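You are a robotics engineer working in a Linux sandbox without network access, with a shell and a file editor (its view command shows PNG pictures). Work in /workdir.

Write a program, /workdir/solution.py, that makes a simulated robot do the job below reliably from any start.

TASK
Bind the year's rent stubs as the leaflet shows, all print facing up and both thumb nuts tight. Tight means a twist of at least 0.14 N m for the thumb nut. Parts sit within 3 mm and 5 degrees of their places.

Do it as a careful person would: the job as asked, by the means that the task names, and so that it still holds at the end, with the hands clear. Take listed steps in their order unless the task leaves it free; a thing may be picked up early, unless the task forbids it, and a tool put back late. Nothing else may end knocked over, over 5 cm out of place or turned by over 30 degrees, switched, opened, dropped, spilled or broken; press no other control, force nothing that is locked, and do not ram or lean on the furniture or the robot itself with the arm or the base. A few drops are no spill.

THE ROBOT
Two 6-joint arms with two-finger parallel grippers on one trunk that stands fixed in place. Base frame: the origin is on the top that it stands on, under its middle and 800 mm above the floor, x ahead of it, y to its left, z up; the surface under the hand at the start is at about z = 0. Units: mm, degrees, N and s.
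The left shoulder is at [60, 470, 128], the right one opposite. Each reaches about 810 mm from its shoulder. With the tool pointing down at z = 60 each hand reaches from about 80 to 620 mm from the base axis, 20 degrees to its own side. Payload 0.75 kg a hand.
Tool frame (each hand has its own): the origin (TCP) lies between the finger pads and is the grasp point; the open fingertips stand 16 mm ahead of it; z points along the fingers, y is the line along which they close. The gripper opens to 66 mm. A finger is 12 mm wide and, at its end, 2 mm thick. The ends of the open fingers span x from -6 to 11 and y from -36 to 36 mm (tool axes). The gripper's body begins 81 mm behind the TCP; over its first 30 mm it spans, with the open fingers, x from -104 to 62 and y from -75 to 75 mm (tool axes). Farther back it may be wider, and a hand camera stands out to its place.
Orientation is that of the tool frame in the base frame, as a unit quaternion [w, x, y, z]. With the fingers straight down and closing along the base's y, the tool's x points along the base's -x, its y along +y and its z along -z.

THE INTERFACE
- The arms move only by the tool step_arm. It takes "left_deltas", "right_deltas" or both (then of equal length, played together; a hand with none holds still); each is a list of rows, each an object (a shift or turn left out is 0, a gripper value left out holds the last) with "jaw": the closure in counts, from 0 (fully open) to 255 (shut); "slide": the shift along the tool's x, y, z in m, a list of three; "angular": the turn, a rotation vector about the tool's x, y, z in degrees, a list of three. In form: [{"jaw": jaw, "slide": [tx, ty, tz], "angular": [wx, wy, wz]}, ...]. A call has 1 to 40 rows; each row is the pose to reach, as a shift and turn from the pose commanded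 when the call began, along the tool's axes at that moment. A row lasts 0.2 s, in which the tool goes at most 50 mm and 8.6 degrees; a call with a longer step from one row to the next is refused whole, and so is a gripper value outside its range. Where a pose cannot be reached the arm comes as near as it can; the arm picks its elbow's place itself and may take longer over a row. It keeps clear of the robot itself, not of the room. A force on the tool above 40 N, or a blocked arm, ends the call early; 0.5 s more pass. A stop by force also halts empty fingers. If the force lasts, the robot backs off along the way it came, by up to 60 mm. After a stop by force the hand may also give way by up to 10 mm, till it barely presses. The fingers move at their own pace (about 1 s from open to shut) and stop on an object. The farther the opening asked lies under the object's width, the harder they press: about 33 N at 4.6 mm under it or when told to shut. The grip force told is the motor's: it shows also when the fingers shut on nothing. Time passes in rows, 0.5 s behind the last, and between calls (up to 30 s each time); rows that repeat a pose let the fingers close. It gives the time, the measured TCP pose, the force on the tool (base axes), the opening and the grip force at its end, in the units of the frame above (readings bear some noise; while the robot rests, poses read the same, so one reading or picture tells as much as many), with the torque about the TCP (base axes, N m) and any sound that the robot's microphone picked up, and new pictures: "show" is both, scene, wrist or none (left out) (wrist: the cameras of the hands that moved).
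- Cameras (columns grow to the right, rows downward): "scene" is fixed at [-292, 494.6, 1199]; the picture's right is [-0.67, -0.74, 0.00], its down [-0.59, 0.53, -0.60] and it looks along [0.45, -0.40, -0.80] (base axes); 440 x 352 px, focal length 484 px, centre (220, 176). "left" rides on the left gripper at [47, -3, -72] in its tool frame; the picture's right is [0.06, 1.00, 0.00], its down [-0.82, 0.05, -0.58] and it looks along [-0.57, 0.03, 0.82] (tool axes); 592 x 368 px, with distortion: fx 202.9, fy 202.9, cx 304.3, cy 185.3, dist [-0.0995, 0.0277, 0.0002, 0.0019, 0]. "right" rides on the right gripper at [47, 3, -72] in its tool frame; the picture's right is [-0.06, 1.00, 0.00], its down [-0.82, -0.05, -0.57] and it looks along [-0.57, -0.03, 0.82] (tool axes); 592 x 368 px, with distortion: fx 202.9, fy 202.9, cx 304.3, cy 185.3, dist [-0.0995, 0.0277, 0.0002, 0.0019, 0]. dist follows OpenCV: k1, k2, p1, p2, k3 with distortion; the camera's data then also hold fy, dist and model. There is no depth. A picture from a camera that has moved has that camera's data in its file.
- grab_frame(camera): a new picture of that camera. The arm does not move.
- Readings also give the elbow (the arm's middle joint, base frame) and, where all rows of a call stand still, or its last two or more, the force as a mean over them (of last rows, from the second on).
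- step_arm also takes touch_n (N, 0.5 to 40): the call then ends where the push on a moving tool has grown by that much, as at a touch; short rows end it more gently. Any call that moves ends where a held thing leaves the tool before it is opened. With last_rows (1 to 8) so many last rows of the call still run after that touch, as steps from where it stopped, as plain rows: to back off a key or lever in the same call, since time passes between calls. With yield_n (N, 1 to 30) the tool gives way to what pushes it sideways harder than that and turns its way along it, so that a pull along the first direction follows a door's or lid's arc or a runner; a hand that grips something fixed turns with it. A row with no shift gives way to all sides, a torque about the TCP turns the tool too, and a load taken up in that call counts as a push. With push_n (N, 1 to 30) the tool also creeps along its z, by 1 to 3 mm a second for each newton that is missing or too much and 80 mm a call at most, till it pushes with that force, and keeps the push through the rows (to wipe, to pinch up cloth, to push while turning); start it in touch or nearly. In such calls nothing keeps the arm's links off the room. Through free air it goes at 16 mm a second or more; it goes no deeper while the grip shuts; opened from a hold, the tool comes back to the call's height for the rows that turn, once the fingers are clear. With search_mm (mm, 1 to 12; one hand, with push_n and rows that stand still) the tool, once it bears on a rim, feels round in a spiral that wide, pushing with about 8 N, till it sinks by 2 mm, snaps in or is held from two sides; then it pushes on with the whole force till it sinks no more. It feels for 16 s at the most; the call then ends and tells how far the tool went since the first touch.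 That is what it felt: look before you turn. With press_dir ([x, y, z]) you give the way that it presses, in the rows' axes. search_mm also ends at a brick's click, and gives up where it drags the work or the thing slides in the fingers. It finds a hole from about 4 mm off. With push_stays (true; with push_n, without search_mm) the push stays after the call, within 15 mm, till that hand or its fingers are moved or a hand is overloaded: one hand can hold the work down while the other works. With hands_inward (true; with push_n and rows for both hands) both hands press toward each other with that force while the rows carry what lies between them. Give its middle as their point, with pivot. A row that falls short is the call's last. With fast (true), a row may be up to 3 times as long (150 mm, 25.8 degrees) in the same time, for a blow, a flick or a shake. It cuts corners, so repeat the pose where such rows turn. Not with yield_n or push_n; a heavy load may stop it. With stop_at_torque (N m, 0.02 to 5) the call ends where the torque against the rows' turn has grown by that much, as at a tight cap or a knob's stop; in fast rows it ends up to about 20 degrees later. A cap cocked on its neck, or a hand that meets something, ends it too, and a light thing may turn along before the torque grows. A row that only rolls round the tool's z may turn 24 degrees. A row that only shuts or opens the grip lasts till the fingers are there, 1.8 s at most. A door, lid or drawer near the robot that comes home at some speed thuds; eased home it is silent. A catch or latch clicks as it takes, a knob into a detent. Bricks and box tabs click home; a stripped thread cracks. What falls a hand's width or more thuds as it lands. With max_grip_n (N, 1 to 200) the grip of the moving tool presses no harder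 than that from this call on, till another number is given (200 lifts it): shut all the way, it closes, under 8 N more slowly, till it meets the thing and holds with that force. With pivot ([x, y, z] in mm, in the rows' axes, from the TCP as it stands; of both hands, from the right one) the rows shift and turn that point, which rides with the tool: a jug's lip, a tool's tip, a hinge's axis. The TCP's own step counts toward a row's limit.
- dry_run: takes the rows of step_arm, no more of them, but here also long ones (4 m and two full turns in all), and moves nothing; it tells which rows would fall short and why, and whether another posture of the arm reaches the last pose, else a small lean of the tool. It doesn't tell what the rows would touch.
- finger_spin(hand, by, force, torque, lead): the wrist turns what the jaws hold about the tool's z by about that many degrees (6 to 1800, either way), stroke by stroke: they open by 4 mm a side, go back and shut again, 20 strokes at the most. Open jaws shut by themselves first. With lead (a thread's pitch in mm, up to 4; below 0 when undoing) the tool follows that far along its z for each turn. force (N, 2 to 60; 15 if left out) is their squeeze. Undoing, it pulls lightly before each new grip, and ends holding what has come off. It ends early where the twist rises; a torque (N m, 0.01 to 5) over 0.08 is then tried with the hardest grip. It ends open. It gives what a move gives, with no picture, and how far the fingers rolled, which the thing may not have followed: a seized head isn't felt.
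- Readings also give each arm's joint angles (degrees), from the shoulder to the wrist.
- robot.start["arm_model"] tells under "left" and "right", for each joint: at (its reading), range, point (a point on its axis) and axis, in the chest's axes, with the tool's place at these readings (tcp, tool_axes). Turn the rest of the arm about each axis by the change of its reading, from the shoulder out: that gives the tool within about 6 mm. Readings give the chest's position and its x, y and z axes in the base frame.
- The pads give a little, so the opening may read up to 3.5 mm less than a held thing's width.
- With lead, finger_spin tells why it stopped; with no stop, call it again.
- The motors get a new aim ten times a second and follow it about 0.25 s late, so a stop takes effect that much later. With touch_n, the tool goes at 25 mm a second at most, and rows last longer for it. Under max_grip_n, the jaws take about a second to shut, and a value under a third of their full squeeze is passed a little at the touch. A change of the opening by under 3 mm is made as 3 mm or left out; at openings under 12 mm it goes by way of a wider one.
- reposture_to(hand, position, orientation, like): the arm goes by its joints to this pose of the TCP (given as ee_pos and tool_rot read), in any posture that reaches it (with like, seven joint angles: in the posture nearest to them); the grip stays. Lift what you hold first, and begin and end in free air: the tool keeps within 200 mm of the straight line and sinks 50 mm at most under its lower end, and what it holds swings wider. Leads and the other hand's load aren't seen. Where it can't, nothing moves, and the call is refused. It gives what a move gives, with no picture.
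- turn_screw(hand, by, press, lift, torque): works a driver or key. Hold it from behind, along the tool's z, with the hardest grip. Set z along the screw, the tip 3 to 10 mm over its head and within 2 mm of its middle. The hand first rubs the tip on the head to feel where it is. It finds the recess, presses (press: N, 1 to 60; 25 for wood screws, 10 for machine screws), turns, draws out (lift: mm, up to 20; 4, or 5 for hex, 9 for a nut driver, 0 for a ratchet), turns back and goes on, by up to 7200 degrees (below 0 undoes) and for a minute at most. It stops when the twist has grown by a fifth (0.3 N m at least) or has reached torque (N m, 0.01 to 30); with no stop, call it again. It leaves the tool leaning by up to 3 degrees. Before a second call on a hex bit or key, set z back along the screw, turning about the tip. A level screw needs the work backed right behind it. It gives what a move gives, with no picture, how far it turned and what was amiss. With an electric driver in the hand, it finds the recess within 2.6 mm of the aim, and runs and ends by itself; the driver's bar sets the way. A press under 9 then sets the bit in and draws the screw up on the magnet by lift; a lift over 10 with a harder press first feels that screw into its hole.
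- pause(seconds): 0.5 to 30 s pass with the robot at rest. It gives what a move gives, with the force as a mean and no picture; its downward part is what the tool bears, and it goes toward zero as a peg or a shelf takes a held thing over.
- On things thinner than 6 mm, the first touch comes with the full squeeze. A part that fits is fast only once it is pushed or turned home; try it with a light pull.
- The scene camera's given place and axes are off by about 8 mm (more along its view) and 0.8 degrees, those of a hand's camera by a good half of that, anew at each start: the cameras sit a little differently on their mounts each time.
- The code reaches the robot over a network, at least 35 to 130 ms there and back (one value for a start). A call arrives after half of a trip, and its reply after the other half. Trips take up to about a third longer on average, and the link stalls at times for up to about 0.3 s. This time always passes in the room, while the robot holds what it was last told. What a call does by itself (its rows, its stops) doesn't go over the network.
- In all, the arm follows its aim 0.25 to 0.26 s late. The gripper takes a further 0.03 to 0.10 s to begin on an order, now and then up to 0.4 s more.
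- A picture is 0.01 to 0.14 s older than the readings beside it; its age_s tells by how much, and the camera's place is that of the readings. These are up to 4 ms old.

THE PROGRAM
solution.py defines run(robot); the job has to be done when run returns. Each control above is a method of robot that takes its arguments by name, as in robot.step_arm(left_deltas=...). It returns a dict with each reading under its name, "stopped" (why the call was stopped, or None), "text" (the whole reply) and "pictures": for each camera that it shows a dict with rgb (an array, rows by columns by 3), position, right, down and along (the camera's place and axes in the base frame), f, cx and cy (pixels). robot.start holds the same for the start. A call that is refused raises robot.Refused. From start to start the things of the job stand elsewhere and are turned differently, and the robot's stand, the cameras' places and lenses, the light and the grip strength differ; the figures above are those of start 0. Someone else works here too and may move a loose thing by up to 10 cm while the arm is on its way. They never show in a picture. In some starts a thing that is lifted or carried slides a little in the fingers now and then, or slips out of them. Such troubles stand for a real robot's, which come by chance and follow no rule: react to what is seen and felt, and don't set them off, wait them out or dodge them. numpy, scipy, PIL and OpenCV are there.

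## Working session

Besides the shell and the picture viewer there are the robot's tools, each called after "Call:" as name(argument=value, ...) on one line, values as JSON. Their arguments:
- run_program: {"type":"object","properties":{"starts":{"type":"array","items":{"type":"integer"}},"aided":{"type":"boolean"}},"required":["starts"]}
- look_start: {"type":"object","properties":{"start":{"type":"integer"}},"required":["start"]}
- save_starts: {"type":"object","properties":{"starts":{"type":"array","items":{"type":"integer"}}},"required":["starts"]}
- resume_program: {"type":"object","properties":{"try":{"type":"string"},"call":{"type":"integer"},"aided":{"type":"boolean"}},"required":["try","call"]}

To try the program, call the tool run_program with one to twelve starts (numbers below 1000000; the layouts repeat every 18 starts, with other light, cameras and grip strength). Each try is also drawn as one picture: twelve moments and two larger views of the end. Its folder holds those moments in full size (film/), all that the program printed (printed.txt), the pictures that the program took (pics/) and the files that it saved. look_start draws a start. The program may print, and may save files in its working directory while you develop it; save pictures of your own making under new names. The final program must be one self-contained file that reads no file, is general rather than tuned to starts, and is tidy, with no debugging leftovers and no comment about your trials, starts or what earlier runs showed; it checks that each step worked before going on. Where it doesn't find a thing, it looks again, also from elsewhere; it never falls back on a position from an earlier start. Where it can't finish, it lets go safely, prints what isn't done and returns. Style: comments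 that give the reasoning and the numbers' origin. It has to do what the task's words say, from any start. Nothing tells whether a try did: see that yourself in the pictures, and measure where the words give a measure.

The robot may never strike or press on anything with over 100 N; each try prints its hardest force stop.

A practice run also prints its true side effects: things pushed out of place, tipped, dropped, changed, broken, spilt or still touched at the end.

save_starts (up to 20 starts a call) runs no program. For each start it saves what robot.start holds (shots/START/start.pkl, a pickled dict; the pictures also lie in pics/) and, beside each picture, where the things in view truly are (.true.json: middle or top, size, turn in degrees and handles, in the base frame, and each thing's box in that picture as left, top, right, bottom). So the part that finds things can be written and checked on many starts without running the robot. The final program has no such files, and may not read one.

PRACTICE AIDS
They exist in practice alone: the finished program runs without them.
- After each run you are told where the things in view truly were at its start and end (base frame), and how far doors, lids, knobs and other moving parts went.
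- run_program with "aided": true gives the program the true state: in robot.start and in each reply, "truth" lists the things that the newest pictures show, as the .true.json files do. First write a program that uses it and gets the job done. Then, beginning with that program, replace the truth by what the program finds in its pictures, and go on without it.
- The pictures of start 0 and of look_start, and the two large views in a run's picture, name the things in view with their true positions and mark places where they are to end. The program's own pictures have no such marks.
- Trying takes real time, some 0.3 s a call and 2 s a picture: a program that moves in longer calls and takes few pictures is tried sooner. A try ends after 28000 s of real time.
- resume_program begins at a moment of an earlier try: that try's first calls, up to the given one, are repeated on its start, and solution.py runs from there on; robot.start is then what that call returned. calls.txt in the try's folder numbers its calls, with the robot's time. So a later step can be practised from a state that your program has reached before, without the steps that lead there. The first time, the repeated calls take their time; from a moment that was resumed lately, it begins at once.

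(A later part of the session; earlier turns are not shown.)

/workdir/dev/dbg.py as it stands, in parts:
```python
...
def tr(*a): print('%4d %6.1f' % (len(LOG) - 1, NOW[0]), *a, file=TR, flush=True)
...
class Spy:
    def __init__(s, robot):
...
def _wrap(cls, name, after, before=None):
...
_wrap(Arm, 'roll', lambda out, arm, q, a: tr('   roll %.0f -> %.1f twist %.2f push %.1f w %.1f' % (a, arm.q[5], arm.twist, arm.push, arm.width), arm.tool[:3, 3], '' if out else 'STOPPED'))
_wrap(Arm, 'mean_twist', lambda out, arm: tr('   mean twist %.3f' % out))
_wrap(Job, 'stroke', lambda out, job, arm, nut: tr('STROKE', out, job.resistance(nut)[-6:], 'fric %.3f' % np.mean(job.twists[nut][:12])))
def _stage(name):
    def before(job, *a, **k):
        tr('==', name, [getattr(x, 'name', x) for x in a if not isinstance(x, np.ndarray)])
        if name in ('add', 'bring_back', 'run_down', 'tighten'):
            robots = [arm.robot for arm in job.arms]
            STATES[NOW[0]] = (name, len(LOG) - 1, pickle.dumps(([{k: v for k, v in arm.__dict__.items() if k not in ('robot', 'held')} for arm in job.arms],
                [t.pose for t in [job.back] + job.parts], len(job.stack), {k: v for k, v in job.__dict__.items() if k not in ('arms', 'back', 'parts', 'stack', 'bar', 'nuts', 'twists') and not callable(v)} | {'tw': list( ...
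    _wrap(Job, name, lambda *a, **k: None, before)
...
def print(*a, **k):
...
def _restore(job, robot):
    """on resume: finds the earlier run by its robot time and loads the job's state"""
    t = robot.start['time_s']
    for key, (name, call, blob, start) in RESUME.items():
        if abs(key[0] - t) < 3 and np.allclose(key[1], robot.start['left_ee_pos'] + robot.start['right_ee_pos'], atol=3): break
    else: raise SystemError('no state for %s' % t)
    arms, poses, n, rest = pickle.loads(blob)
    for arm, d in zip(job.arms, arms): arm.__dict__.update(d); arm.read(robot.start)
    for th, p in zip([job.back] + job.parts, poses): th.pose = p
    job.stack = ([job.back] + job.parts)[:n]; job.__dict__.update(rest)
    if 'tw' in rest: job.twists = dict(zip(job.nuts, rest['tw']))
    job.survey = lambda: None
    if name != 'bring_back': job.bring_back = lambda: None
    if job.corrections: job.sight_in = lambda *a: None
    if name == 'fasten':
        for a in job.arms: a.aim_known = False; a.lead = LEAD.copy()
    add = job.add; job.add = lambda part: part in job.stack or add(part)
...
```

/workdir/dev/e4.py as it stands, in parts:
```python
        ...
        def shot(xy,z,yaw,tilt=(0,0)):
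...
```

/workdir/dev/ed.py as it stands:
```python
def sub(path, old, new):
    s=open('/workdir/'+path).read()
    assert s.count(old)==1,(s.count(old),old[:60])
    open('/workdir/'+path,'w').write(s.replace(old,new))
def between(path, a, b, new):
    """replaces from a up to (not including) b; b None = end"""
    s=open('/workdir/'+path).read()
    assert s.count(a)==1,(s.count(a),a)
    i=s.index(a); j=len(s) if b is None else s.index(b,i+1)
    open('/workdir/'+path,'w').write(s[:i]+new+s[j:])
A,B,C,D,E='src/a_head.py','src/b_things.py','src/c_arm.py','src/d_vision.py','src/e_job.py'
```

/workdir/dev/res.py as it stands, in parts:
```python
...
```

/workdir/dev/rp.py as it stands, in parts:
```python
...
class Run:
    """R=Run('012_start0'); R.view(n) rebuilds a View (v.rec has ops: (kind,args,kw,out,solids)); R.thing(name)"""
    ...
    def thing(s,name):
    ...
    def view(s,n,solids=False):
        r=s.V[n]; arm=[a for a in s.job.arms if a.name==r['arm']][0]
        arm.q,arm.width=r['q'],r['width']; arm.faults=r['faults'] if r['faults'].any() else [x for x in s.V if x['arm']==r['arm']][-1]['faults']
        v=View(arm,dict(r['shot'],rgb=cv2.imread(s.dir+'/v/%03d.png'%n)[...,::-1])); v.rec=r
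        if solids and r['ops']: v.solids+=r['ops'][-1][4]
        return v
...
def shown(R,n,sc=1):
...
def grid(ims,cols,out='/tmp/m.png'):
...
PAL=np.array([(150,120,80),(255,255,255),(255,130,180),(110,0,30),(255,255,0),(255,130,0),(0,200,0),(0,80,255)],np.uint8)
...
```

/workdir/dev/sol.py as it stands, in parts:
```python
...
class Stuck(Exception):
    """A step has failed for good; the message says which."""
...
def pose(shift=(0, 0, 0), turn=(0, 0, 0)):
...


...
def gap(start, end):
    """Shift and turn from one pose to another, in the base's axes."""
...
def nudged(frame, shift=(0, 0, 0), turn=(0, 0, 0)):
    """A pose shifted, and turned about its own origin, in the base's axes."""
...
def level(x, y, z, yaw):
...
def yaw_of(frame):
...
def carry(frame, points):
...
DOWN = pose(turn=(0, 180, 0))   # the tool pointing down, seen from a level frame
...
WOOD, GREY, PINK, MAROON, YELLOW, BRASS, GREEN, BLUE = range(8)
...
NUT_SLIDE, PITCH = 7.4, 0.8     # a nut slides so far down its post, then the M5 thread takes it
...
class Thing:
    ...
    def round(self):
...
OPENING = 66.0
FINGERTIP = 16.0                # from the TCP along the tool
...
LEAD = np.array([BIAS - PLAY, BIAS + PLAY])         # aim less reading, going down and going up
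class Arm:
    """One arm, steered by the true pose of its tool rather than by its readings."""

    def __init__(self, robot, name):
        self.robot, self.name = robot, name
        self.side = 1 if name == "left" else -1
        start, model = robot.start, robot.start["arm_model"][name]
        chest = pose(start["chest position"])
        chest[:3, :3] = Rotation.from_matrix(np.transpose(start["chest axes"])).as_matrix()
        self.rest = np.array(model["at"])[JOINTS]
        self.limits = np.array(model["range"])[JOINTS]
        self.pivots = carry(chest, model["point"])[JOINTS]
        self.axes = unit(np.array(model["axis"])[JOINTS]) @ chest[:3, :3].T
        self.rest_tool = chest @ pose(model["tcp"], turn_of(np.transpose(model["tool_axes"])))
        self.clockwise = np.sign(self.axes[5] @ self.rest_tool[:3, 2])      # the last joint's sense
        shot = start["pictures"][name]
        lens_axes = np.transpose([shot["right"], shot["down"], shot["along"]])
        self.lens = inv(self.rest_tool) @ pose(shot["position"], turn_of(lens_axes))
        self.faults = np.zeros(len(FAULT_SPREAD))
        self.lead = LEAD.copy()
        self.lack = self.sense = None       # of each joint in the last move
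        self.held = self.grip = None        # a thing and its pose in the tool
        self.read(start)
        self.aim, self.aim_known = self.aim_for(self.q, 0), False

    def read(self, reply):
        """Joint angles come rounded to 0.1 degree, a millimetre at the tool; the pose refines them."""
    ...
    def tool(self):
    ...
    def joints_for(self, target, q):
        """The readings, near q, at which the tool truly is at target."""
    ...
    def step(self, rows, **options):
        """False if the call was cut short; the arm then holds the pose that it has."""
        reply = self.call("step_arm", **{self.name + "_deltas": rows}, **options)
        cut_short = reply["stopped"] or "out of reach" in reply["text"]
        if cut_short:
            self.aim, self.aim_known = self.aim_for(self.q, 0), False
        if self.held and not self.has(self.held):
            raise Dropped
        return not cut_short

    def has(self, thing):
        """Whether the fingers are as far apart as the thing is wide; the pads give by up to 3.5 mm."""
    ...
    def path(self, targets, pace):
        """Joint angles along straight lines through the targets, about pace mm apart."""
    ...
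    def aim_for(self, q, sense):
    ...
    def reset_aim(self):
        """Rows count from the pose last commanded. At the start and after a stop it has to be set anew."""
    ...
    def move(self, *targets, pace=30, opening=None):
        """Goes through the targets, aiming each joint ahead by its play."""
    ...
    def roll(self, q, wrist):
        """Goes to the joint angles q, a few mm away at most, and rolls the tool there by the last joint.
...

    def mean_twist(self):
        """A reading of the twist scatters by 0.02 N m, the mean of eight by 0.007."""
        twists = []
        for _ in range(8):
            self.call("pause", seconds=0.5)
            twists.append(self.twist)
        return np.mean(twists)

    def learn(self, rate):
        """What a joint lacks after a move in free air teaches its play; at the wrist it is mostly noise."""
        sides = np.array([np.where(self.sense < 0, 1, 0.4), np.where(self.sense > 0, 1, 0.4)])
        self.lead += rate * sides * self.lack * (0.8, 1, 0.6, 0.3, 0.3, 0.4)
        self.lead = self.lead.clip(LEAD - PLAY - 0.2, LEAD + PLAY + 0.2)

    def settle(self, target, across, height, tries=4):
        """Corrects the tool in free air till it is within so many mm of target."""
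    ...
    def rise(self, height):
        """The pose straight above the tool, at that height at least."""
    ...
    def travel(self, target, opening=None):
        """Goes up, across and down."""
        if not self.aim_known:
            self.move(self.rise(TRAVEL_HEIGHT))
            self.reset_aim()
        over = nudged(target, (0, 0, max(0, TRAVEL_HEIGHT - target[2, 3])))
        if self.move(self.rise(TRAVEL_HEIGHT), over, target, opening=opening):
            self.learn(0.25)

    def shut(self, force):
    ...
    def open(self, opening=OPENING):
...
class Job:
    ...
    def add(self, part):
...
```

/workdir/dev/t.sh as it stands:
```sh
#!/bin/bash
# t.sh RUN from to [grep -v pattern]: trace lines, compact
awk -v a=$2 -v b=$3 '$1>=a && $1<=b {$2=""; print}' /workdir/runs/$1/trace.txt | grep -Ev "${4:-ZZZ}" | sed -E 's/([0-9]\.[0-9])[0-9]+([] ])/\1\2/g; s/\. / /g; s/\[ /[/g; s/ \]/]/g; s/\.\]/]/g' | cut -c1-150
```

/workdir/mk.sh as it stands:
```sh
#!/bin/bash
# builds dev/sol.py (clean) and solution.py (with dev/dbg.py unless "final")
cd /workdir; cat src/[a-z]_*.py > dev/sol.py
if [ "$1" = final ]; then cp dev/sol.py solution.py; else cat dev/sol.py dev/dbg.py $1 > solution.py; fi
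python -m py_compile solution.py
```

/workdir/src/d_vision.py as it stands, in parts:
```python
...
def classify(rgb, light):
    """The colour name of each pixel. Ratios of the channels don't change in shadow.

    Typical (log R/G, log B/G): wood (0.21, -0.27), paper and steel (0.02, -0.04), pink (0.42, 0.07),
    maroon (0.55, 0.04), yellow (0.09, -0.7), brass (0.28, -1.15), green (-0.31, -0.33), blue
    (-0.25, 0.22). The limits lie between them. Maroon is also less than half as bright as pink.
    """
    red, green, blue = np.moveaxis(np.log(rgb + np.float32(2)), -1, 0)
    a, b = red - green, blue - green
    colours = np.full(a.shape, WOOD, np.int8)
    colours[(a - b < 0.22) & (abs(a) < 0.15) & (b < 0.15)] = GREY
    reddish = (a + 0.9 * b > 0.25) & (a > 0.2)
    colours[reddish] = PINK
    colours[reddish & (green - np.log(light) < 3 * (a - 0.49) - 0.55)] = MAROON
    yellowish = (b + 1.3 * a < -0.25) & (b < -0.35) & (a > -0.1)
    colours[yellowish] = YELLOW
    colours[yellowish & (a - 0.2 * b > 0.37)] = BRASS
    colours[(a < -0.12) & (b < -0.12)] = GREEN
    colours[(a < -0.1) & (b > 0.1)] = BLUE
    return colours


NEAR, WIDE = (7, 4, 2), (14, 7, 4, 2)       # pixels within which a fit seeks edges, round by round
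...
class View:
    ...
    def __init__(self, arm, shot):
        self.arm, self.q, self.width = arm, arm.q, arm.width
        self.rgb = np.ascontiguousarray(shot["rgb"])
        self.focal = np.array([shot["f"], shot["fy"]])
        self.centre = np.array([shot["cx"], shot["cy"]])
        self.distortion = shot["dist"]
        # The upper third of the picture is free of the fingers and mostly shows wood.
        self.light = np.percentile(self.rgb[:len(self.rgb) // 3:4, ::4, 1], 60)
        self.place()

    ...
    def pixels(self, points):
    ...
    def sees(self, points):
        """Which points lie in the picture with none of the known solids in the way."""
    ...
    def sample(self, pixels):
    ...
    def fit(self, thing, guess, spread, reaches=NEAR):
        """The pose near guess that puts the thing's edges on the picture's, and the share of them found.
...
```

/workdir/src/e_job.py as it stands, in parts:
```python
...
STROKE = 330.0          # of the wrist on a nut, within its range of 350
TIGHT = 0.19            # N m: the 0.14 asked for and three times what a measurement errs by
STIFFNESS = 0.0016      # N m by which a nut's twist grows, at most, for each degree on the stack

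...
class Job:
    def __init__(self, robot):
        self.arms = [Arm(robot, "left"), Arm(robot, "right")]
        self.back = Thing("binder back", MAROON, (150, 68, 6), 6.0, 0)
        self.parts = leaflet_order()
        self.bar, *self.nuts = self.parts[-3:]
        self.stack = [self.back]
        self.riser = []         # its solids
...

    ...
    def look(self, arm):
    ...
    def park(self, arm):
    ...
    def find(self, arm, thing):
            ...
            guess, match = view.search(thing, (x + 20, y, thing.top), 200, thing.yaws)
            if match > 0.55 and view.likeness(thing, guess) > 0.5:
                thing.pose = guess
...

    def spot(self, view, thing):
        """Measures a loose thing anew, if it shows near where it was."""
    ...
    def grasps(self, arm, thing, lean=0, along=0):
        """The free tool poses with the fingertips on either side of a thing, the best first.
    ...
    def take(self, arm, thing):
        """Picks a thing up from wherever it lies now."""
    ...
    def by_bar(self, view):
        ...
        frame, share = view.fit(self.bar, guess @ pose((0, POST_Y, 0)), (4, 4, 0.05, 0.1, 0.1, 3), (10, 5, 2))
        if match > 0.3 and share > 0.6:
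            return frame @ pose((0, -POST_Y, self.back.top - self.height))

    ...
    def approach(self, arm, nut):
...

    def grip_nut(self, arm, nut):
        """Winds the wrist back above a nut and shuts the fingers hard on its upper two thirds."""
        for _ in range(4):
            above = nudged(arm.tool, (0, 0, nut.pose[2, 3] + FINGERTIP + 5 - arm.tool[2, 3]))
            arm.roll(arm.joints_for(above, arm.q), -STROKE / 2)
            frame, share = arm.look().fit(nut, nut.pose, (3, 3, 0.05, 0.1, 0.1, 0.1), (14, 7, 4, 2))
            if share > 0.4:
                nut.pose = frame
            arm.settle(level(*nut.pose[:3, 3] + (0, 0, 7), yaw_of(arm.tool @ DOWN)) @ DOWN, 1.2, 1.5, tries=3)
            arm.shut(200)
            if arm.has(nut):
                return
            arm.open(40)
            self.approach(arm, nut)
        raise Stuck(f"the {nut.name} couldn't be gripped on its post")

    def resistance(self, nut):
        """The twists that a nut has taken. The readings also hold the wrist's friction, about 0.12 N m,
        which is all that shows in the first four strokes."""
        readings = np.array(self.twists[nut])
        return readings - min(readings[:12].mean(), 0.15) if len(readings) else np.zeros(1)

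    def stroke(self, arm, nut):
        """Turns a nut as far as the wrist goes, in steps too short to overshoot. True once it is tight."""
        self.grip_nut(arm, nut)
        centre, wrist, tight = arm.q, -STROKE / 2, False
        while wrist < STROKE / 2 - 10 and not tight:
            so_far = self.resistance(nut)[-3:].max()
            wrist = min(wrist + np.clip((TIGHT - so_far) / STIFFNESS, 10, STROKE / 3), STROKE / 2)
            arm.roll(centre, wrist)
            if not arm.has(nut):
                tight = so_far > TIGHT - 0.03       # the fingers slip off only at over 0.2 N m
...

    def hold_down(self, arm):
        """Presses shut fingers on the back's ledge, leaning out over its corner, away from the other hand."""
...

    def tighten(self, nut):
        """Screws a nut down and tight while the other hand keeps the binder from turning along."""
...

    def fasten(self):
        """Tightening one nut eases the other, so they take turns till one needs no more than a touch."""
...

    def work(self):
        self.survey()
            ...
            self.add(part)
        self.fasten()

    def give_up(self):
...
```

```bash
cd /workdir && cat >> dev/rp.py <<'E'
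def both(run,n,box=(0,368,120,470)):
    v=Run(run).view(n); a,b,c,d=box
    return [v.rgb[a:b,c:d],PAL[classify(v.rgb.astype(np.float32),v.light)][a:b,c:d]]
E
cat > /tmp/t.py <<'E'
import sys; sys.path.insert(0,'/workdir/dev')
from rp import *
grid(both('028_start2',53)+both('028_start2',63),4)
E
./mk.sh; python /tmp/t.py; echo "# 1"; dev/t.sh 028_start1 196 197;  echo "# 9"; dev/t.sh 028_start9 314 345 "search|SUNK|posts"
```

```text
# 1
196  move l [220 300 180] err [0.4 -1.1 0.6 -0.1 -0.2 0.2] F [2.7, -5.6, 2.1] w 65.9
196  == add ['green divider']
196  == take ['right', 'green divider']
196  == draw_out ['right', 'green divider']
196  PRINT Stopped: the green divider is out of reach Not done: green divider, blue stub block, blue divider, cover, clamp bar, right thumb nut, left 
196  == give_up []
# 9
314  move l [220 300 180] err [-0.5 1.2 0.9 -0.0 -0.2 0.0] F [2.5, -3.2, 1.8] w 66.0
314  == add ['green divider']
314  == take ['right', 'green divider']
314  == draw_out ['right', 'green divider']
315  move r [339 -199 46] err [1.2 3.1 -1.0 0.4 -0.0 0.0] F [1.3, 2.3, 2.0] w 66.0
316  move r [339 -199 34] err [1.2 2.3 0.3 0.1 -0.2 0.0] F [0.6, 1.7, 2.9] w 66.0
317  move r [419 -209 34] err [0.7 2.8 2.4 0.6 -0.2 0.1] F [-9.2, -9.3, 1.1] w 66.0
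318  v91 fit green divider z 17.3 d [0.4 -1 0.6 0.0 0.0 -0.4] share 1.00
318  == shift ['right', 'green divider']
320  move r [418 -209 25] err [1.1 0.9 1.5 0.3 -0.1 0.0] F [1.3, 2.0, 1.8] w 62.0
321  move r [418 -209 25] err [0.7 0.7 0.8 0.3 -0.1 0.0] F [1.9, 1.4, 3.2] w 62.0
322  shut 51.3
323  move r [334 -200 25] err [0.0 0.1 -1.7 -0.5 0.0 -0.0] F [5.0, 5.3, 4.1] w 51.3
325  move r [339 -199 34] err [-0.1 1.7 -3.7 -0.3 0.3 0.1] F [-3.1, -4.5, -1.4] w 66.0
326  move r [332 -220 73] err [-0.7 0.2 1.3 -0.2 -0.2 0.0] F [-0.1, 1.7, 3.4] w 66.0
327  v92 fit green divider z 16.8 d [-0.4 0.5 0.1 -0.0 0.1 -0.4] share 1.00
329  move r [334 -212 28] err [-0.7 0.8 1.2 0.0 -0.0 -0.1] F [0.4, 0.7, 2.8] w 62.0
330  shut 51.3
331  move r [334 -212 58] err [0.5 1.1 0.6 0.1 -0.0 -0.1] F [-0.6, 0.5, -5.2] w 51.3
332  v93 fit green divider z 48.3 d [0.0 0.0 0.0 0.0 0.0 -0.2] share 1.00
332  == thread ['right', 'green divider']
333  TEXT step_arm stopped in row 6 (right hand): the held thing left the tool; the commanded pose is now the measured one
334  == find ['right', 'green divider']
335  move r [274 -166 120] err [0 0 0 0 0 0] F [-1.5, -1.5, -1.0] w 66.0
337  move r [254 -167 220] err [-0.5 -1.2 -0.2 -0.2 0.2 -0.1] F [0.1, -1.1, -2.9] w 66.0
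338  == take ['right', 'green divider']
339  move r [307 -202 72] err [0.7 -2.4 -2.1 -0.3 0.2 0.2] F [1.0, 2.1, 2.7] w 66.0
340  v95 fit green divider z 13.2 d [-0.5 -0.8 -3.3 0.0 -0.0 1.4] share 0.84
340  clutter (0, -35.5, 28, 9) 1.0
340  clutter (-38, -35.5, 28, 9) 0.74
340  clutter (38, -35.5, 28, 9) 0.87
340  clutter (-50, -35.5, 28, 9) 0.32
340  clutter (50, -35.5, 28, 9) 0.8
340  == push_along ['right', 'green divider', <<run_path>.View object at 0x7ff13675fd80>]
340  clutter (87.6, 0, 40, 78) 0.09
340  clutter (73.0, 0, 14, 10) 0.21
340  clutter (87.6, 0, 40, 78) 0.09
340  clutter (87.6, 0, 40, 78) 0.09
340  clutter (73.0, 13.0, 14, 10) 0.14
341  move r [291 -266 44] err [-1.0 -1.8 -1.3 -0.3 0.2 -0.3] F [0.1, 1.3, 2.8] w 19.5
342  move r [291 -266 42] err [0.7 0.7 -0.0 0.0 -0.1 0.1] F [-4.0, -4.3, 0.9] w 0.0
343  move r [294 -228 49] err [0.9 0.3 -0.2 0.0 0.0 -0.2] F [-0.2, 0.9, -4.7] w 0.0
344  move r [311 -168 69] err [-0.7 -1.6 -2.5 -0.0 -0.0 -0.0] F [1.2, -0.1, 3.2] w 66.0
345  v96 fit green divider z 12.3 d [1.2 0.1 -4.2 0.0 -0.1 -0.6] share 0.66
345  v96 fit green divider z 8.3 d [-2.6 1.6 6.7 -9.9 -6.6 0.3] share 0.75
345  v96 fit green divider z 9.0 d [2.2 0.2 -0.5 10 5.8 0.2] share 0.75
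345  v96 fit green divider z 9.0 d [-0.0 -2.0 -11.5 -10.3 -5.7 0.2] share 0.70
345  clutter (0, -35.5, 28, 9) 0.99
345  == shift ['right', 'green divider']
```

View /tmp/m.png

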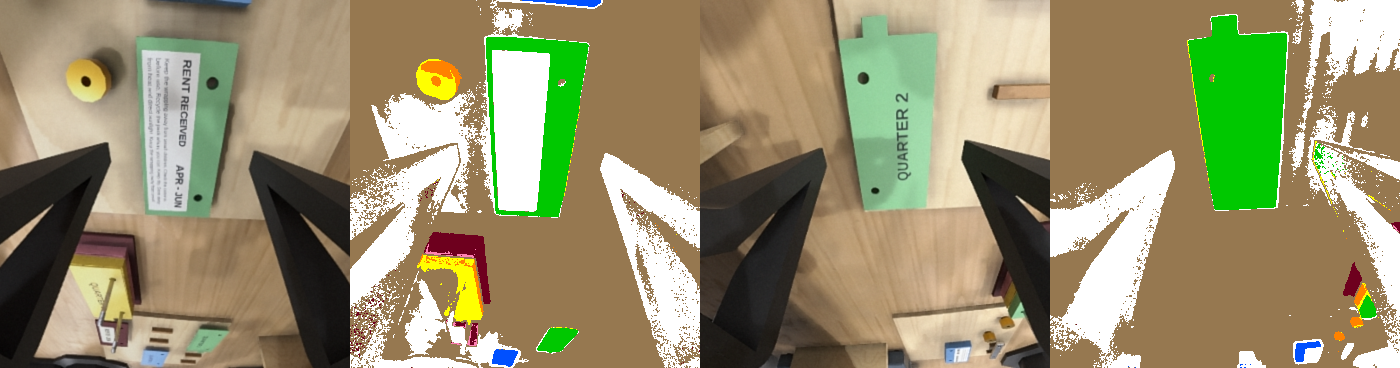

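```bash
cd /workdir && cat > /tmp/t.py <<'E'
import sys; sys.path.insert(0,'/workdir/dev')
from rp import *
def ab(v,frame,rect):
    x,y=np.mgrid[rect[0]:rect[1]:1.,rect[2]:rect[3]:1.]; p=carry(frame,np.stack([x,y,0*x],-1)); s=v.sees(p)
    c=np.log(v.sample(v.pixels(p))+2)[s]; return np.c_[c[:,0]-c[:,1],c[:,2]-c[:,1],c[:,1]-np.log(v.light)]
for run in ('028_start1','028_start2','028_start4','028_start9','028_start13','028_start14','016_start0'):
    R=Run(run)
    for arm in ('left','right'):
        lab=[];wood=[];punch=[];bar=[];tab=[]
        for r in R.V:
            if r['arm']!=arm: continue
            fits=[o for o in r['ops'] if o[0]=='fit']
            if r['by'].startswith(('take','look<take')) and fits and fits[0][3][1]>.9:
                v=R.view(r['n']); t=R.thing(fits[0][1][0]); F=fits[0][3][0]
                if t.labels:
                    c=ab(v,F,np.add(t.labels[0],(2,-2,2,-2))); lab.append(np.median(c[c[:,2]>np.median(c[:,2])],0))
                if 'bar' in t.name: c=ab(v,F,(-50,50,-4,4)); bar.append(np.percentile(c[:,0]-c[:,1],[10,50,90]))
                for s in (-1,1):
                    c=ab(v,F,(-14,14,s*35-4,s*35+4))
                    if len(c)>20: (punch if 'pink stub' in t.name and s>0 else wood).append(np.median(c,0))
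            if r['n']<20 and r['n']%10<2:
                v=R.view(r['n']); c=np.log(v.rgb[:120:3,::3].reshape(-1,3)+2.); tab.append(np.median(np.c_[c[:,0]-c[:,1],c[:,2]-c[:,1]],0))
        f=lambda L:' '.join('%d'%round(100*(c[0]-c[1])) for c in L[:12])
        print(run[9:],arm[0],'desk',np.mean(tab,0),'label',np.mean(lab,0)[:2] if lab else '','a-b:',f(lab),'| board',f(sorted(wood,key=lambda c:c[0]-c[1])[:6]),'| punch',punch[:1],'| bar',bar[:1])
E
python /tmp/t.py | sed 's/array//g'
```

```text
1 l desk [ 0.21 -0.31] label [ 0.05 -0.08] a-b: 13 13 13 14 14 | board 41 41 42 43 43 48 | punch [([ 0.12, -0.03, -0.76])] | bar []
1 r desk [ 0.19 -0.29] label  a-b:  | board 40 44 53 64 | punch [] | bar []
2 l desk [ 0.16 -0.22] label [-0.01  0.01] a-b: 0 0 -2 -2 -2 -2 -1 -1 | board 21 21 22 22 22 25 | punch [([ 0.1 ,  0.07, -0.91])] | bar []
2 r desk [ 0.14 -0.2 ] label  a-b:  | board 22 23 23 28 33 49 | punch [] | bar []
4 l desk [ 0.19 -0.28] label [ 0.04 -0.06] a-b: 9 10 10 11 10 | board 35 37 37 45 45 46 | punch [([ 0.13,  0.  , -0.84])] | bar [([0.02, 0.1 , 0.14])]
4 r desk [ 0.13 -0.25] label  a-b:  | board 26 28 29 33 36 45 | punch [] | bar []
9 l desk [ 0.14 -0.22] label [-0.   -0.01] a-b: 0 -1 0 1 0 0 1 0 1 | board 22 22 22 22 22 24 | punch [([ 0.09,  0.01, -0.7 ])] | bar []
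9 r desk [ 0.18 -0.23] label  a-b:  | board 32 32 34 42 45 59 | punch [] | bar []
13 l desk [ 0.19 -0.31] label [ 0.04 -0.1 ] a-b: 14 14 12 15 | board 39 40 40 41 43 47 | punch [([ 0.11, -0.02, -0.67])] | bar [([0.08, 0.1 , 0.16])]
13 r desk [ 0.18 -0.31] label  a-b:  | board 34 35 38 40 42 48 | punch [] | bar []
14 l desk [ 0.15 -0.25] label [ 0.   -0.03] a-b: 3 3 4 4 3 | board 27 29 29 30 32 35 | punch [([ 0.08,  0.02, -0.82])] | bar [([-0.02, -0.01,  0.05])]
14 r desk [ 0.18 -0.27] label [ 0.   -0.05] a-b: 5 | board 31 35 35 38 40 41 | punch [] | bar []
0 l desk [ 0.18 -0.24] label [ 0.02 -0.03] a-b: 4 5 | board 31 37 | punch [([ 0.1 ,  0.02, -0.79])] | bar []
0 r desk [ 0.14 -0.23] label  a-b:  | board  | punch [] | bar []
```

```bash
cd /workdir && cat > /tmp/t.py <<'E'
import sys; sys.path.insert(0,'/workdir/dev')
from rp import *
ims=[]
for run in ('028_start1','028_start2','028_start4','028_start9','028_start13','028_start14','016_start0'):
    R=Run(run); s=''
    for n in (0,1,10,11):
        v=R.view(n); c=np.log(v.rgb[:122:4,::4].reshape(-1,3)+2.); m=np.median(c-c[:,1:2],0); s+=' %s'%m[[0,2]]
        if run in('028_start2','028_start13'): ims.append(cv2.resize(v.rgb,None,fx=.5,fy=.5))
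    print(run,s)
grid(ims,4)
E
python /tmp/t.py
```

```text
028_start1  [ 0.22 -0.32] [ 0.2 -0.3] [ 0.2  -0.31] [ 0.18 -0.27]
028_start2  [ 0.16 -0.22] [ 0.16 -0.22] [ 0.13 -0.19] [ 0.14 -0.22]
028_start4  [ 0.2  -0.29] [ 0.18 -0.27] [ 0.15 -0.26] [ 0.12 -0.23]
028_start9  [ 0.15 -0.24] [ 0.13 -0.21] [ 0.18 -0.24] [ 0.17 -0.23]
028_start13  [ 0.19 -0.3 ] [ 0.19 -0.31] [ 0.18 -0.3 ] [ 0.17 -0.31]
028_start14  [ 0.16 -0.25] [ 0.15 -0.25] [ 0.18 -0.28] [ 0.17 -0.26]
016_start0  [ 0.18 -0.25] [ 0.17 -0.24] [ 0.16 -0.24] [ 0.13 -0.21]
```

View /tmp/m.png

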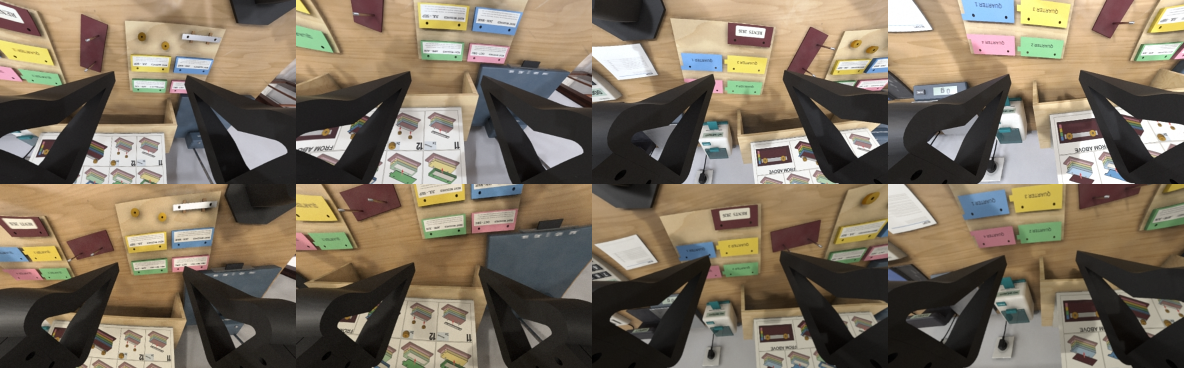

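```bash
cd /workdir && dev/t.sh 028_start9 98 126 "search|== t"; dev/t.sh 028_start9 355 380 "search|== t|clutter"; python - <<'E'
import sys; sys.path.insert(0,'/workdir/dev')
from rp import *
R=Run('028_start9'); ns=[[r['n'] for r in R.V if r['call']>=c][0] for c in (107,113,115,273,340,345,368,380)]; print(ns)
grid([shown(R,n)[:300,130:470] for n in ns],4)
E
```

```text
98  move r [402 -357 58] err [0.1 -0.2 -1.0 -0.1 0.4 -0.1] F [-0.3, 0.0, -4.8] w 51.3
99  v33 fit pink divider z 47.9 d [-0.1 0.0 0.0 0.0 0.0 -0.1] share 1.00
100  TEXT step_arm stopped in row 15 (right hand): the held thing left the tool; the commanded pose is now the measured one
101  == find ['right', 'pink divider']
102  move r [198 -128 120] err [-0.7 -1.0 -1.6 -0.3 0.1 0.0] F [1.3, -0.2, -3.2] w 66.0
104  move r [177 -128 220] err [0.5 0.0 -1.1 -0.1 0.0 0.2] F [0.5, 0.2, -4.5] w 66.0
106  move r [235 -161 72] err [1.6 -0.3 -0.0 -0.2 0.1 0.0] F [0.6, 0.5, 3.0] w 66.0
107  v35 fit pink divider z 13.6 d [0.6 -0.9 -2.9 0.0 -0.0 -1.2] share 0.39
107  v35 fit pink divider z 16.7 d [-0.1 3.0 15.0 -4.5 12.6 -4.0] share 0.65
107  v35 fit pink divider z 17.9 d [-2.2 -0.7 8.2 9.3 -12.2 2.3] share 0.72
107  v35 fit pink divider z 19.2 d [-5.0 -1.1 -1.3 10.6 -10.7 2.1] share 0.63
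108  move r [210 -143 69] err [-0.2 0.6 -0.8 0.1 0.1 0.1] F [1.3, 0.8, 3.8] w 66.0
109  v36 fit pink divider z 15.4 d [2.3 -1.1 -1.1 0 -0.1 -0.4] share 0.45
109  v36 fit pink divider z 17.4 d [3.2 -0.6 15.8 -8.8 13.0 2.4] share 0.77
109  v36 fit pink divider z 17.6 d [1.0 -0.5 7.9 9.3 -12.9 2.4] share 0.86
109  v36 fit pink divider z 17.7 d [-15.8 -1.4 -2.8 9.5 -12.8 2.5] share 0.86
111  move r [225 -155 28] err [0.0 0.3 -0.5 0.1 0.0 -0.1] F [-0.5, 1.1, 3.2] w 62.0
112  shut 51.3
113  move r [225 -155 58] err [-0.5 0.6 -1.6 0.1 0.2 0.0] F [0.5, -0.9, -5.0] w 51.3
114  v37 fit pink divider z 47.6 d [0.1 0.1 0.6 -1.2 -1.0 -0.3] share 0.85
115  move r [142 -66 113] err [0.4 0.4 -0.5 0.0 -0.1 0.0] F [0.6, 1.2, 3.2] w 51.3
116  v38 fit pink divider z 103.8 d [-0.1 -0.0 0.2 -0.4 -0.1 0.0] share 0.83
116  v38 posts [2.1 -0.6 0.4] [0.5 0.6]
117  move r [204 -17 90] err [0.6 -0.2 1.4 0.0 -0.0 0.0] F [1.1, 0.5, 2.5] w 51.3
118  move r [204 -17 89] err [0.3 0.2 0.8 0.2 0.0 -0.1] F [0.4, 2.3, 2.9] w 51.3
119  move r [204 -17 81] err [0.4 0.1 3.8 0.1 -0.2 0.1] F [1.2, 3.1, 9.1] w 51.3
120  v39 fit pink divider z 76.4 d [-0.0 0.0 0.0 0.2 -0.1 -0.1] share 0.95
120  SUNK pink divider -0.0
121  move r [204 -17 93] err [-0.4 -0.2 -1.7 -0.1 -0.1 0.0] F [-1.4, 0.5, -3.6] w 51.3
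122  move r [141 -68 113] err [-0.7 0.9 -0.9 -0.0 0.0 -0.1] F [0.8, 1.3, 3.3] w 51.3
123  v40 fit pink divider z 103.6 d [-0.1 0.0 0.2 -0.0 -0.1 0.0] share 0.83
123  v40 posts [-0.6 -0.1 0.5] [0.4 0.6]
124  move r [204 -16 90] err [0.0 -0.7 2.3 -0.0 -0.0 0.1] F [0.5, 1.7, 2.7] w 51.3
125  move r [204 -16 89] err [0.0 -0.5 1.3 -0.0 -0.0 -0.2] F [0.0, 1.3, 2.4] w 51.3
126  move r [204 -16 81] err [-0.0 0.2 2.5 0.2 0.0 0.1] F [0.5, 3.3, 9.0] w 51.4
355  v97 fit green divider z 12.6 d [0.9 -0.3 -4.0 0.0 0.0 -2.0] share 0.82
355  == shift ['right', 'green divider']
357  move r [324 -128 24] err [-1.4 0.9 2.0 -0.1 0.2 -0.3] F [0.3, 0.0, 11.1] w 61.3
358  move r [324 -128 24] err [-1.3 1 2.0 -0.1 0.1 -0.1] F [0.1, 2.0, 10.6] w 61.3
359  move r [324 -128 24] err [-1.3 0.8 2.0 -0.1 0.1 0.1] F [-0.9, 2.7, 12.6] w 61.2
360  move r [324 -128 24] err [-1.3 0.8 2 0.0 -0.0 0.2] F [-0.7, 3.2, 12.6] w 61.2
361  shut 50.0
362  TEXT step_arm stopped in row 3 (right hand): the held thing left the tool; the commanded pose is now the measured one
362  move r [335 -130 24] err [-3.1 1.2 4.7 0.1 0.0 0.5] F [-0.9, -1.2, 0.4] w 43.5 STOPPED
364  move r [332 -128 120] err [-0.7 -0.2 -3.2 -0.2 0.3 -0.4] F [-0.5, 0.1, -3.9] w 65.9
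366  move r [328 -175 68] err [-0.6 -2.1 -5.7 -0.2 0.3 0.0] F [-0.5, 0.6, 2.6] w 65.9
367  v98 fit green divider z 12.2 d [0.0 -0.3 -4.3 0.0 0.0 -1.2] share 0.81
367  == shift ['right', 'green divider']
369  move r [328 -130 23] err [-0.0 -0.3 2.2 -0.1 0.0 -0.2] F [-0.6, -0.8, 14.5] w 61.3
370  move r [328 -130 23] err [0.0 -0.2 2.2 -0.0 0.0 -0.2] F [-2.5, -0.7, 15.1] w 61.3
371  move r [328 -130 23] err [0.0 -0.2 2.1 -0.0 -0.0 -0.2] F [-0.4, -0.3, 16.7] w 61.3
372  move r [328 -130 23] err [0.1 -0.2 2.1 0.1 -0.1 -0.2] F [0.8, 0.3, 16.8] w 61.3
373  shut 49.6
374  TEXT step_arm stopped in row 3 (right hand): the held thing left the tool; the commanded pose is now the measured one
374  move r [339 -131 23] err [-6.0 2.4 5.5 0.3 0.1 0.8] F [0.6, -1.5, 2.7] w 42.5 STOPPED
376  move r [333 -128 120] err [-0.3 0.3 -2.6 -0.2 0.2 -0.3] F [0.2, 0.3, -5.0] w 66.0
378  move r [333 -177 68] err [0.3 -2.7 -7.7 -0.4 0.4 0.0] F [0.6, 1.0, 3.4] w 66.0
379  v99 fit green divider z 12.5 d [1.2 -0.2 -4.0 0.0 -0.0 0.5] share 0.80
379  v99 fit green divider z 15.4 d [-0.8 -1.7 13.8 13.5 0.1 0.5] share 1.00
380  move r [313 -175 70] err [-0.2 -0.5 -5.9 -0.5 0.3 0.0] F [0.3, 0.4, 2.9] w 66.0
[35, 37, 38, 82, 95, 96, 99, 100]
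```

View /tmp/m.png

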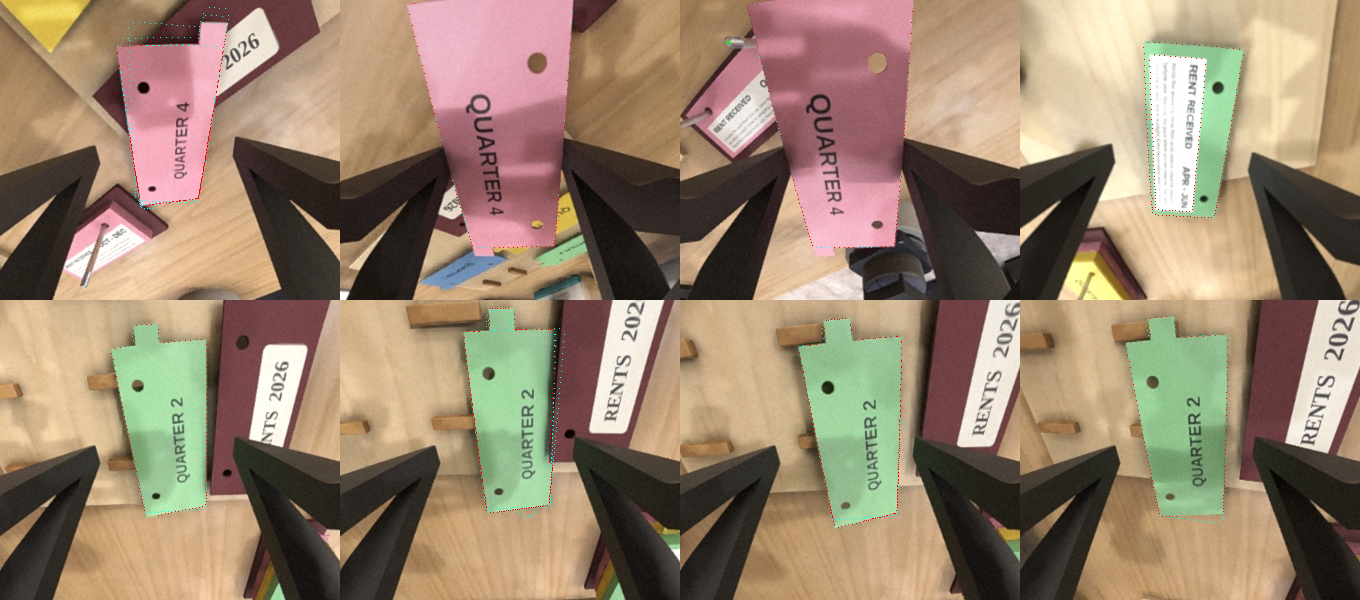

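```bash
cd /workdir
cat > /tmp/e.py <<'E'
import sys; sys.path.insert(0,'/workdir/dev')
from ed import *
between(D,'        self.rgb = np.ascont','        self.focal =','')
between(D,'        # The upper third of the picture','        self.place()','''        # The upper third of the picture is free of the fingers and mostly shows wood. In a camera's
        # first picture, from high above the desk, that tells its colour cast.
        wood = shot["rgb"][:len(shot["rgb"]) // 3:4, ::4].reshape(-1, 3) + 2.0
        if arm.balance is None:
            arm.balance = np.exp((0.19, 0, -0.27)) / np.median(wood / wood[:, 1:2], axis=0)
        self.rgb = np.ascontiguousarray((shot["rgb"] * arm.balance).round().clip(0, 255), np.uint8)
        self.light = np.percentile(wood[:, 1], 60)
''')
sub(D,'wood (0.21, -0.27)','wood (0.19, -0.27)')
sub(D,'(a - b < 0.22)','(a - b < 0.21)')
sub(C,'''        self.lead = LEAD.copy()
''','''        self.lead = LEAD.copy()
        self.balance = None                 # its camera's white balance
''')
sub(C,'''    def __init__(self, robot, name):
        self.robot, self.name = robot, name
''','''    def __init__(self, robot, name, pair):
        self.robot, self.name, self.pair = robot, name, pair
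''')
sub(C,'''            self.aim, self.aim_known = self.aim_for(self.q, 0), False
        if self.held''','''            for arm in self.pair:
                arm.read(reply)
                arm.aim, arm.aim_known = arm.aim_for(arm.q, 0), False
        if self.held''')
sub(C,'the arm then holds the pose that it has','both arms then hold the poses that they have')
sub(C,'''        sides = np.array([np.where(self.sense < 0''','''        if not self.aim_known:
            return
        sides = np.array([np.where(self.sense < 0''')
sub(E,'''        self.arms = [Arm(robot, "left"), Arm(robot, "right")]
''','''        self.arms = []
        self.arms += [Arm(robot, name, self.arms) for name in ("left", "right")]
''')
sub(E,'''TIGHT = 0.19            # N m: the 0.14 asked for and three times what a measurement errs by
''','''TIGHT = 0.18            # N m: the 0.14 asked for, and three times what the mean of two readings errs by
''')
between(C,'    def mean_twist(','    def learn(','')
between(E,'    def grip_nut(','    def hold_down(','''    def grip_nut(self, arm, nut):
        """Winds the wrist back above a nut and shuts the fingers hard on its upper two thirds."""
        above = nudged(arm.tool, (0, 0, nut.pose[2, 3] + FINGERTIP + 5 - arm.tool[2, 3]))
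        arm.roll(arm.joints_for(above, arm.q), -STROKE / 2)
        frame, share = arm.look().fit(nut, nut.pose, (3, 3, 0.05, 0.1, 0.1, 0.1), WIDE)
        if share > 0.4:
            nut.pose = frame
        arm.settle(level(*nut.pose[:3, 3] + (0, 0, 7), yaw_of(arm.tool @ DOWN)) @ DOWN, 1.2, 1.5, tries=3)
        arm.held, arm.grip = nut, inv(arm.tool) @ nut.pose
        arm.shut(200)

    def stroke(self, arm, nut, twists):
        """Turns a nut as far as the wrist goes, and adds to twists what it took. True once it is tight.

        The strain eases within a second of each step, so a reading tells a little less than it was.
        """
        self.grip_nut(arm, nut)
        centre, wrist, tight = arm.q, -STROKE / 2, False
        while wrist < STROKE / 2 - 20 and not tight:
            wrist = min(wrist + np.clip((TIGHT - max(twists[-3:])) / STIFFNESS, 20, STROKE / 3), STROKE / 2)
            arm.roll(centre, wrist)
            if len(arm.idle) < 12:      # for five strokes the nut runs free: only the wrist's friction shows
                arm.idle.append(arm.twist)
            twists.append(arm.twist - min(np.mean(arm.idle), 0.15))
            tight = sum(sorted(twists[1:])[-2:]) > 2 * TIGHT
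        top = nut.pose[2, 3] - PITCH * (wrist + STROKE / 2) / 360
        nut.pose = level(*arm.tool[:2, 3], max(top, self.height + nut.size[2] - 0.5), 0)
        arm.open(40)
        return tight

''')
between(E,'    def tighten(','    def work(','''    def tighten(self, nut, expected):
        """Screws a nut tight while the other hand keeps the binder from turning along.

        expected is the twist that it may have already.
        """
        arm, helper = self.arms if nut.seat[0] < 0 else self.arms[::-1]
        twists, tight = [expected], False
        for _ in range(4):
            way_out = self.hold_down(helper)
            try:
                self.approach(arm, nut)
                tight = any(self.stroke(arm, nut, twists) for _ in range(10))       # the thread asks for seven
            except Dropped:
                arm.open(40)
            finally:
                self.park(arm)
                helper.move(*way_out, pace=20)
                self.park(helper)
            if tight:
                return
        raise Stuck(f"the {nut.name} doesn't come tight")

''')
sub(E,'''        self.fasten()
''','''        for nut in self.nuts:
            self.tighten(nut, 0)
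        self.tighten(self.nuts[0], TIGHT)       # the second nut squeezes the stack, which eases the first
''')
sub(C,'''        self.balance = None ''','''        self.idle = []                      # twists read while the wrist rolled clockwise without load
        self.balance = None ''')
sub(E,'if match > 0.3 and share > 0.6:','if match > 0.25 and share > 0.4:')
sub(E,'if match > 0.55 and view.likeness','if match > (0.4 if thing.labels else 0.55) and view.likeness')
G='dev/dbg.py'
between(G,"_wrap(Arm, 'mean_twist'","def _stage(","_wrap(Job, 'stroke', lambda out, job, arm, nut, tw: tr('STROKE', out, np.array(tw[-6:]), 'fric %.3f' % np.mean(arm.idle)))\n")
sub(G,"k not in ('robot', 'held')","k not in ('robot', 'held', 'pair')")
sub(G,", 'twists') and not callable(v)} | {'tw': list(job.twists.values())}",") and not callable(v)}")
sub(G,"    if 'tw' in rest: job.twists = dict(zip(job.nuts, rest['tw']))\n","")
sub(G,"for arm, d in zip(job.arms, arms): arm.__dict__.update(d)","for arm, d in zip(job.arms, arms): arm.balance = np.ones(3); arm.__dict__.update(d)")
sub(G,"for x in a if not isinstance(x, np.ndarray)])","for x in a if not isinstance(x, (np.ndarray, View))])")
sub('dev/rp.py',"arm.q,arm.width=r['q'],r['width'];","arm.q,arm.width=r['q'],r['width']; arm.balance=np.ones(3);")
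E
python /tmp/e.py; python dev/res.py 028_start4:2; cat > dev/x1.py <<'E'
def _x(job):
    arm, t = job.arms[1], job.parts[1]
    job.take(arm, t)
    place = level(125, -120, 1.6, -90)
    def lay():
        g = place @ inv(arm.grip); g = nudged(g, (0, 0, max(0, 17 - g[2, 3])))
        arm.travel(nudged(g, (0, 0, 20))); arm.move(g, pace=8); arm.open(); t.pose = place
    lay()
    for depth, force, lean in ((1, 12, 0), (4, 12, 0), (8, 12, 0), (4, 25, 0), (3, 12, 15), (3, 12, -15), (3, 12, 35), (3, 12, -35)):
        arm.move(arm.rise(60)); g = job.grasps(arm, t)[0]; arm.move(g @ pose((8, 0, -45)), opening=OPENING)
        if not job.spot(arm.look(), t): print('lost'); break
        g = level(*t.pose[:2, 3], 0, yaw_of(g @ DOWN)) @ DOWN @ pose(turn=(0, lean, 0)) @ pose((0, 0, -FINGERTIP))
        g = nudged(g, (0, 0, 6 * abs(np.sin(np.radians(lean)))))
        arm.open(62); arm.move(nudged(g, (0, 0, 8))); arm.settle(nudged(g, (0, 0, 5)), 1.5, 1.5); arm.move(nudged(g, (0, 0, -depth)), pace=3)
        z, f = gap(g, arm.tool)[2], arm.push
        arm.shut(force); w = arm.width; arm.move(nudged(g, (0, 0, 30)), pace=6)
        print(depth, force, lean, 'z %.1f F %.1f w %.1f -> %.1f' % (z, f, w, arm.width))
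        if arm.has(t): arm.look(); arm.move(nudged(g, (0, 0, 3)), pace=6)
        arm.open(); arm.move(arm.rise(80)); arm.reset_aim()
Job.work = _x
E
./mk.sh "dev/resume.py dev/x1.py"
```

```text
028_start4 add call 97 t 177.3
```

Call:
resume_program(try="028_start4", call=97, aided=true)

```text
start 4: the program ran to its end; ended at 340 s after 119 calls; force stops 0; side effects: none; picture: runs/030_start4/film.png
truly, at the start (base frame, mm): binder back middle [268.0, 31.0, 37.0], turned 122.0 degrees; stub block middle [370.0, 341.0, 14.0], turned -87.0 degrees; divider middle [401.0, -276.0, 16.0], turned -81.0 degrees; stub block middle [293.0, 201.0, 14.0], turned -87.0 degrees; divider middle [298.0, -154.0, 16.0], turned -81.0 degrees; stub block middle [376.0, 205.0, 14.0], turned -87.0 degrees; divider middle [380.0, -141.0, 16.0], turned -81.0 degrees; stub block middle [261.0, 387.0, 14.0], turned 84.0 degrees; divider middle [319.0, -289.0, 16.0], turned -81.0 degrees; binder cover middle [215.0, -163.0, 17.0], turned -81.0 degrees; clamp bar middle [204.0, 334.0, 17.0], turned -87.0 degrees; thumb nut middle [208.0, 234.0, 15.0], turned -87.0 degrees; thumb nut middle [211.0, 179.0, 15.0], turned -87.0 degrees; divider board middle [308.0, -219.0, 8.0], turned -81.0 degrees; stub board middle [290.0, 267.0, 8.0], turned -87.0 degrees; binder leaflet middle [618.0, 66.0, 268.0], turned -87.0 degrees
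truly, at the end (base frame, mm): binder back middle [208.0, 15.0, 37.0], turned -84.0 degrees; stub block middle [209.0, 16.0, 12.0], turned -84.0 degrees; divider middle [131.0, -131.0, 1.0], turned -92.0 degrees; stub block middle [293.0, 201.0, 14.0], turned -87.0 degrees; divider middle [298.0, -154.0, 16.0], turned -81.0 degrees; stub block middle [376.0, 205.0, 14.0], turned -87.0 degrees; divider middle [380.0, -141.0, 16.0], turned -81.0 degrees; stub block middle [261.0, 387.0, 14.0], turned 84.0 degrees; divider middle [319.0, -289.0, 16.0], turned -81.0 degrees; binder cover middle [215.0, -163.0, 17.0], turned -81.0 degrees; clamp bar middle [204.0, 333.0, 17.0], turned -87.0 degrees; thumb nut middle [208.0, 234.0, 15.0], turned -87.0 degrees; thumb nut middle [211.0, 179.0, 15.0], turned -87.0 degrees; stub board middle [290.0, 267.0, 8.0], turned -87.0 degrees; divider board middle [308.0, -219.0, 8.0], turned -81.0 degrees; top left bench drawer middle [198.0, 370.0, -148.0], slid to 0.0 (shut 0.0, open 450.0)
truly, parts that move: postage label printer print button slides from 0 (shut) to 2 (open) mm: -0 at the start, -0 to -0 on the way, -0 at the end; punch waste drawer slides from 0 (shut) to 120 (open) mm: 0 at the start, 0 to 0 on the way, 0 at the end; top left bench drawer slides from 0 (shut) to 450 (open) mm: 0 at the start, 0 to 0 on the way, 0 at the end
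1 12 0 z 0.8 F 10.2 w 51.3 -> 51.3
4 12 0 z 0.9 F 13.9 w 51.3 -> 51.3
8 12 0 z 1.0 F 26.3 w 61.4 -> 37.5
4 25 0 z 1.0 F 18.8 w 51.1 -> 51.1
3 12 15 z -0.0 F 11.2 w 51.3 -> 51.3
3 12 -15 z 2.2 F 19.8 w 51.3 -> 51.3
3 12 35 z -1.2 F 9.8 w 51.3 -> 51.3
3 12 -35 z 2.9 F 18.0 w 51.3 -> 51.3
The stubs are bound and both thumb nuts are tight.
cpu 3
```

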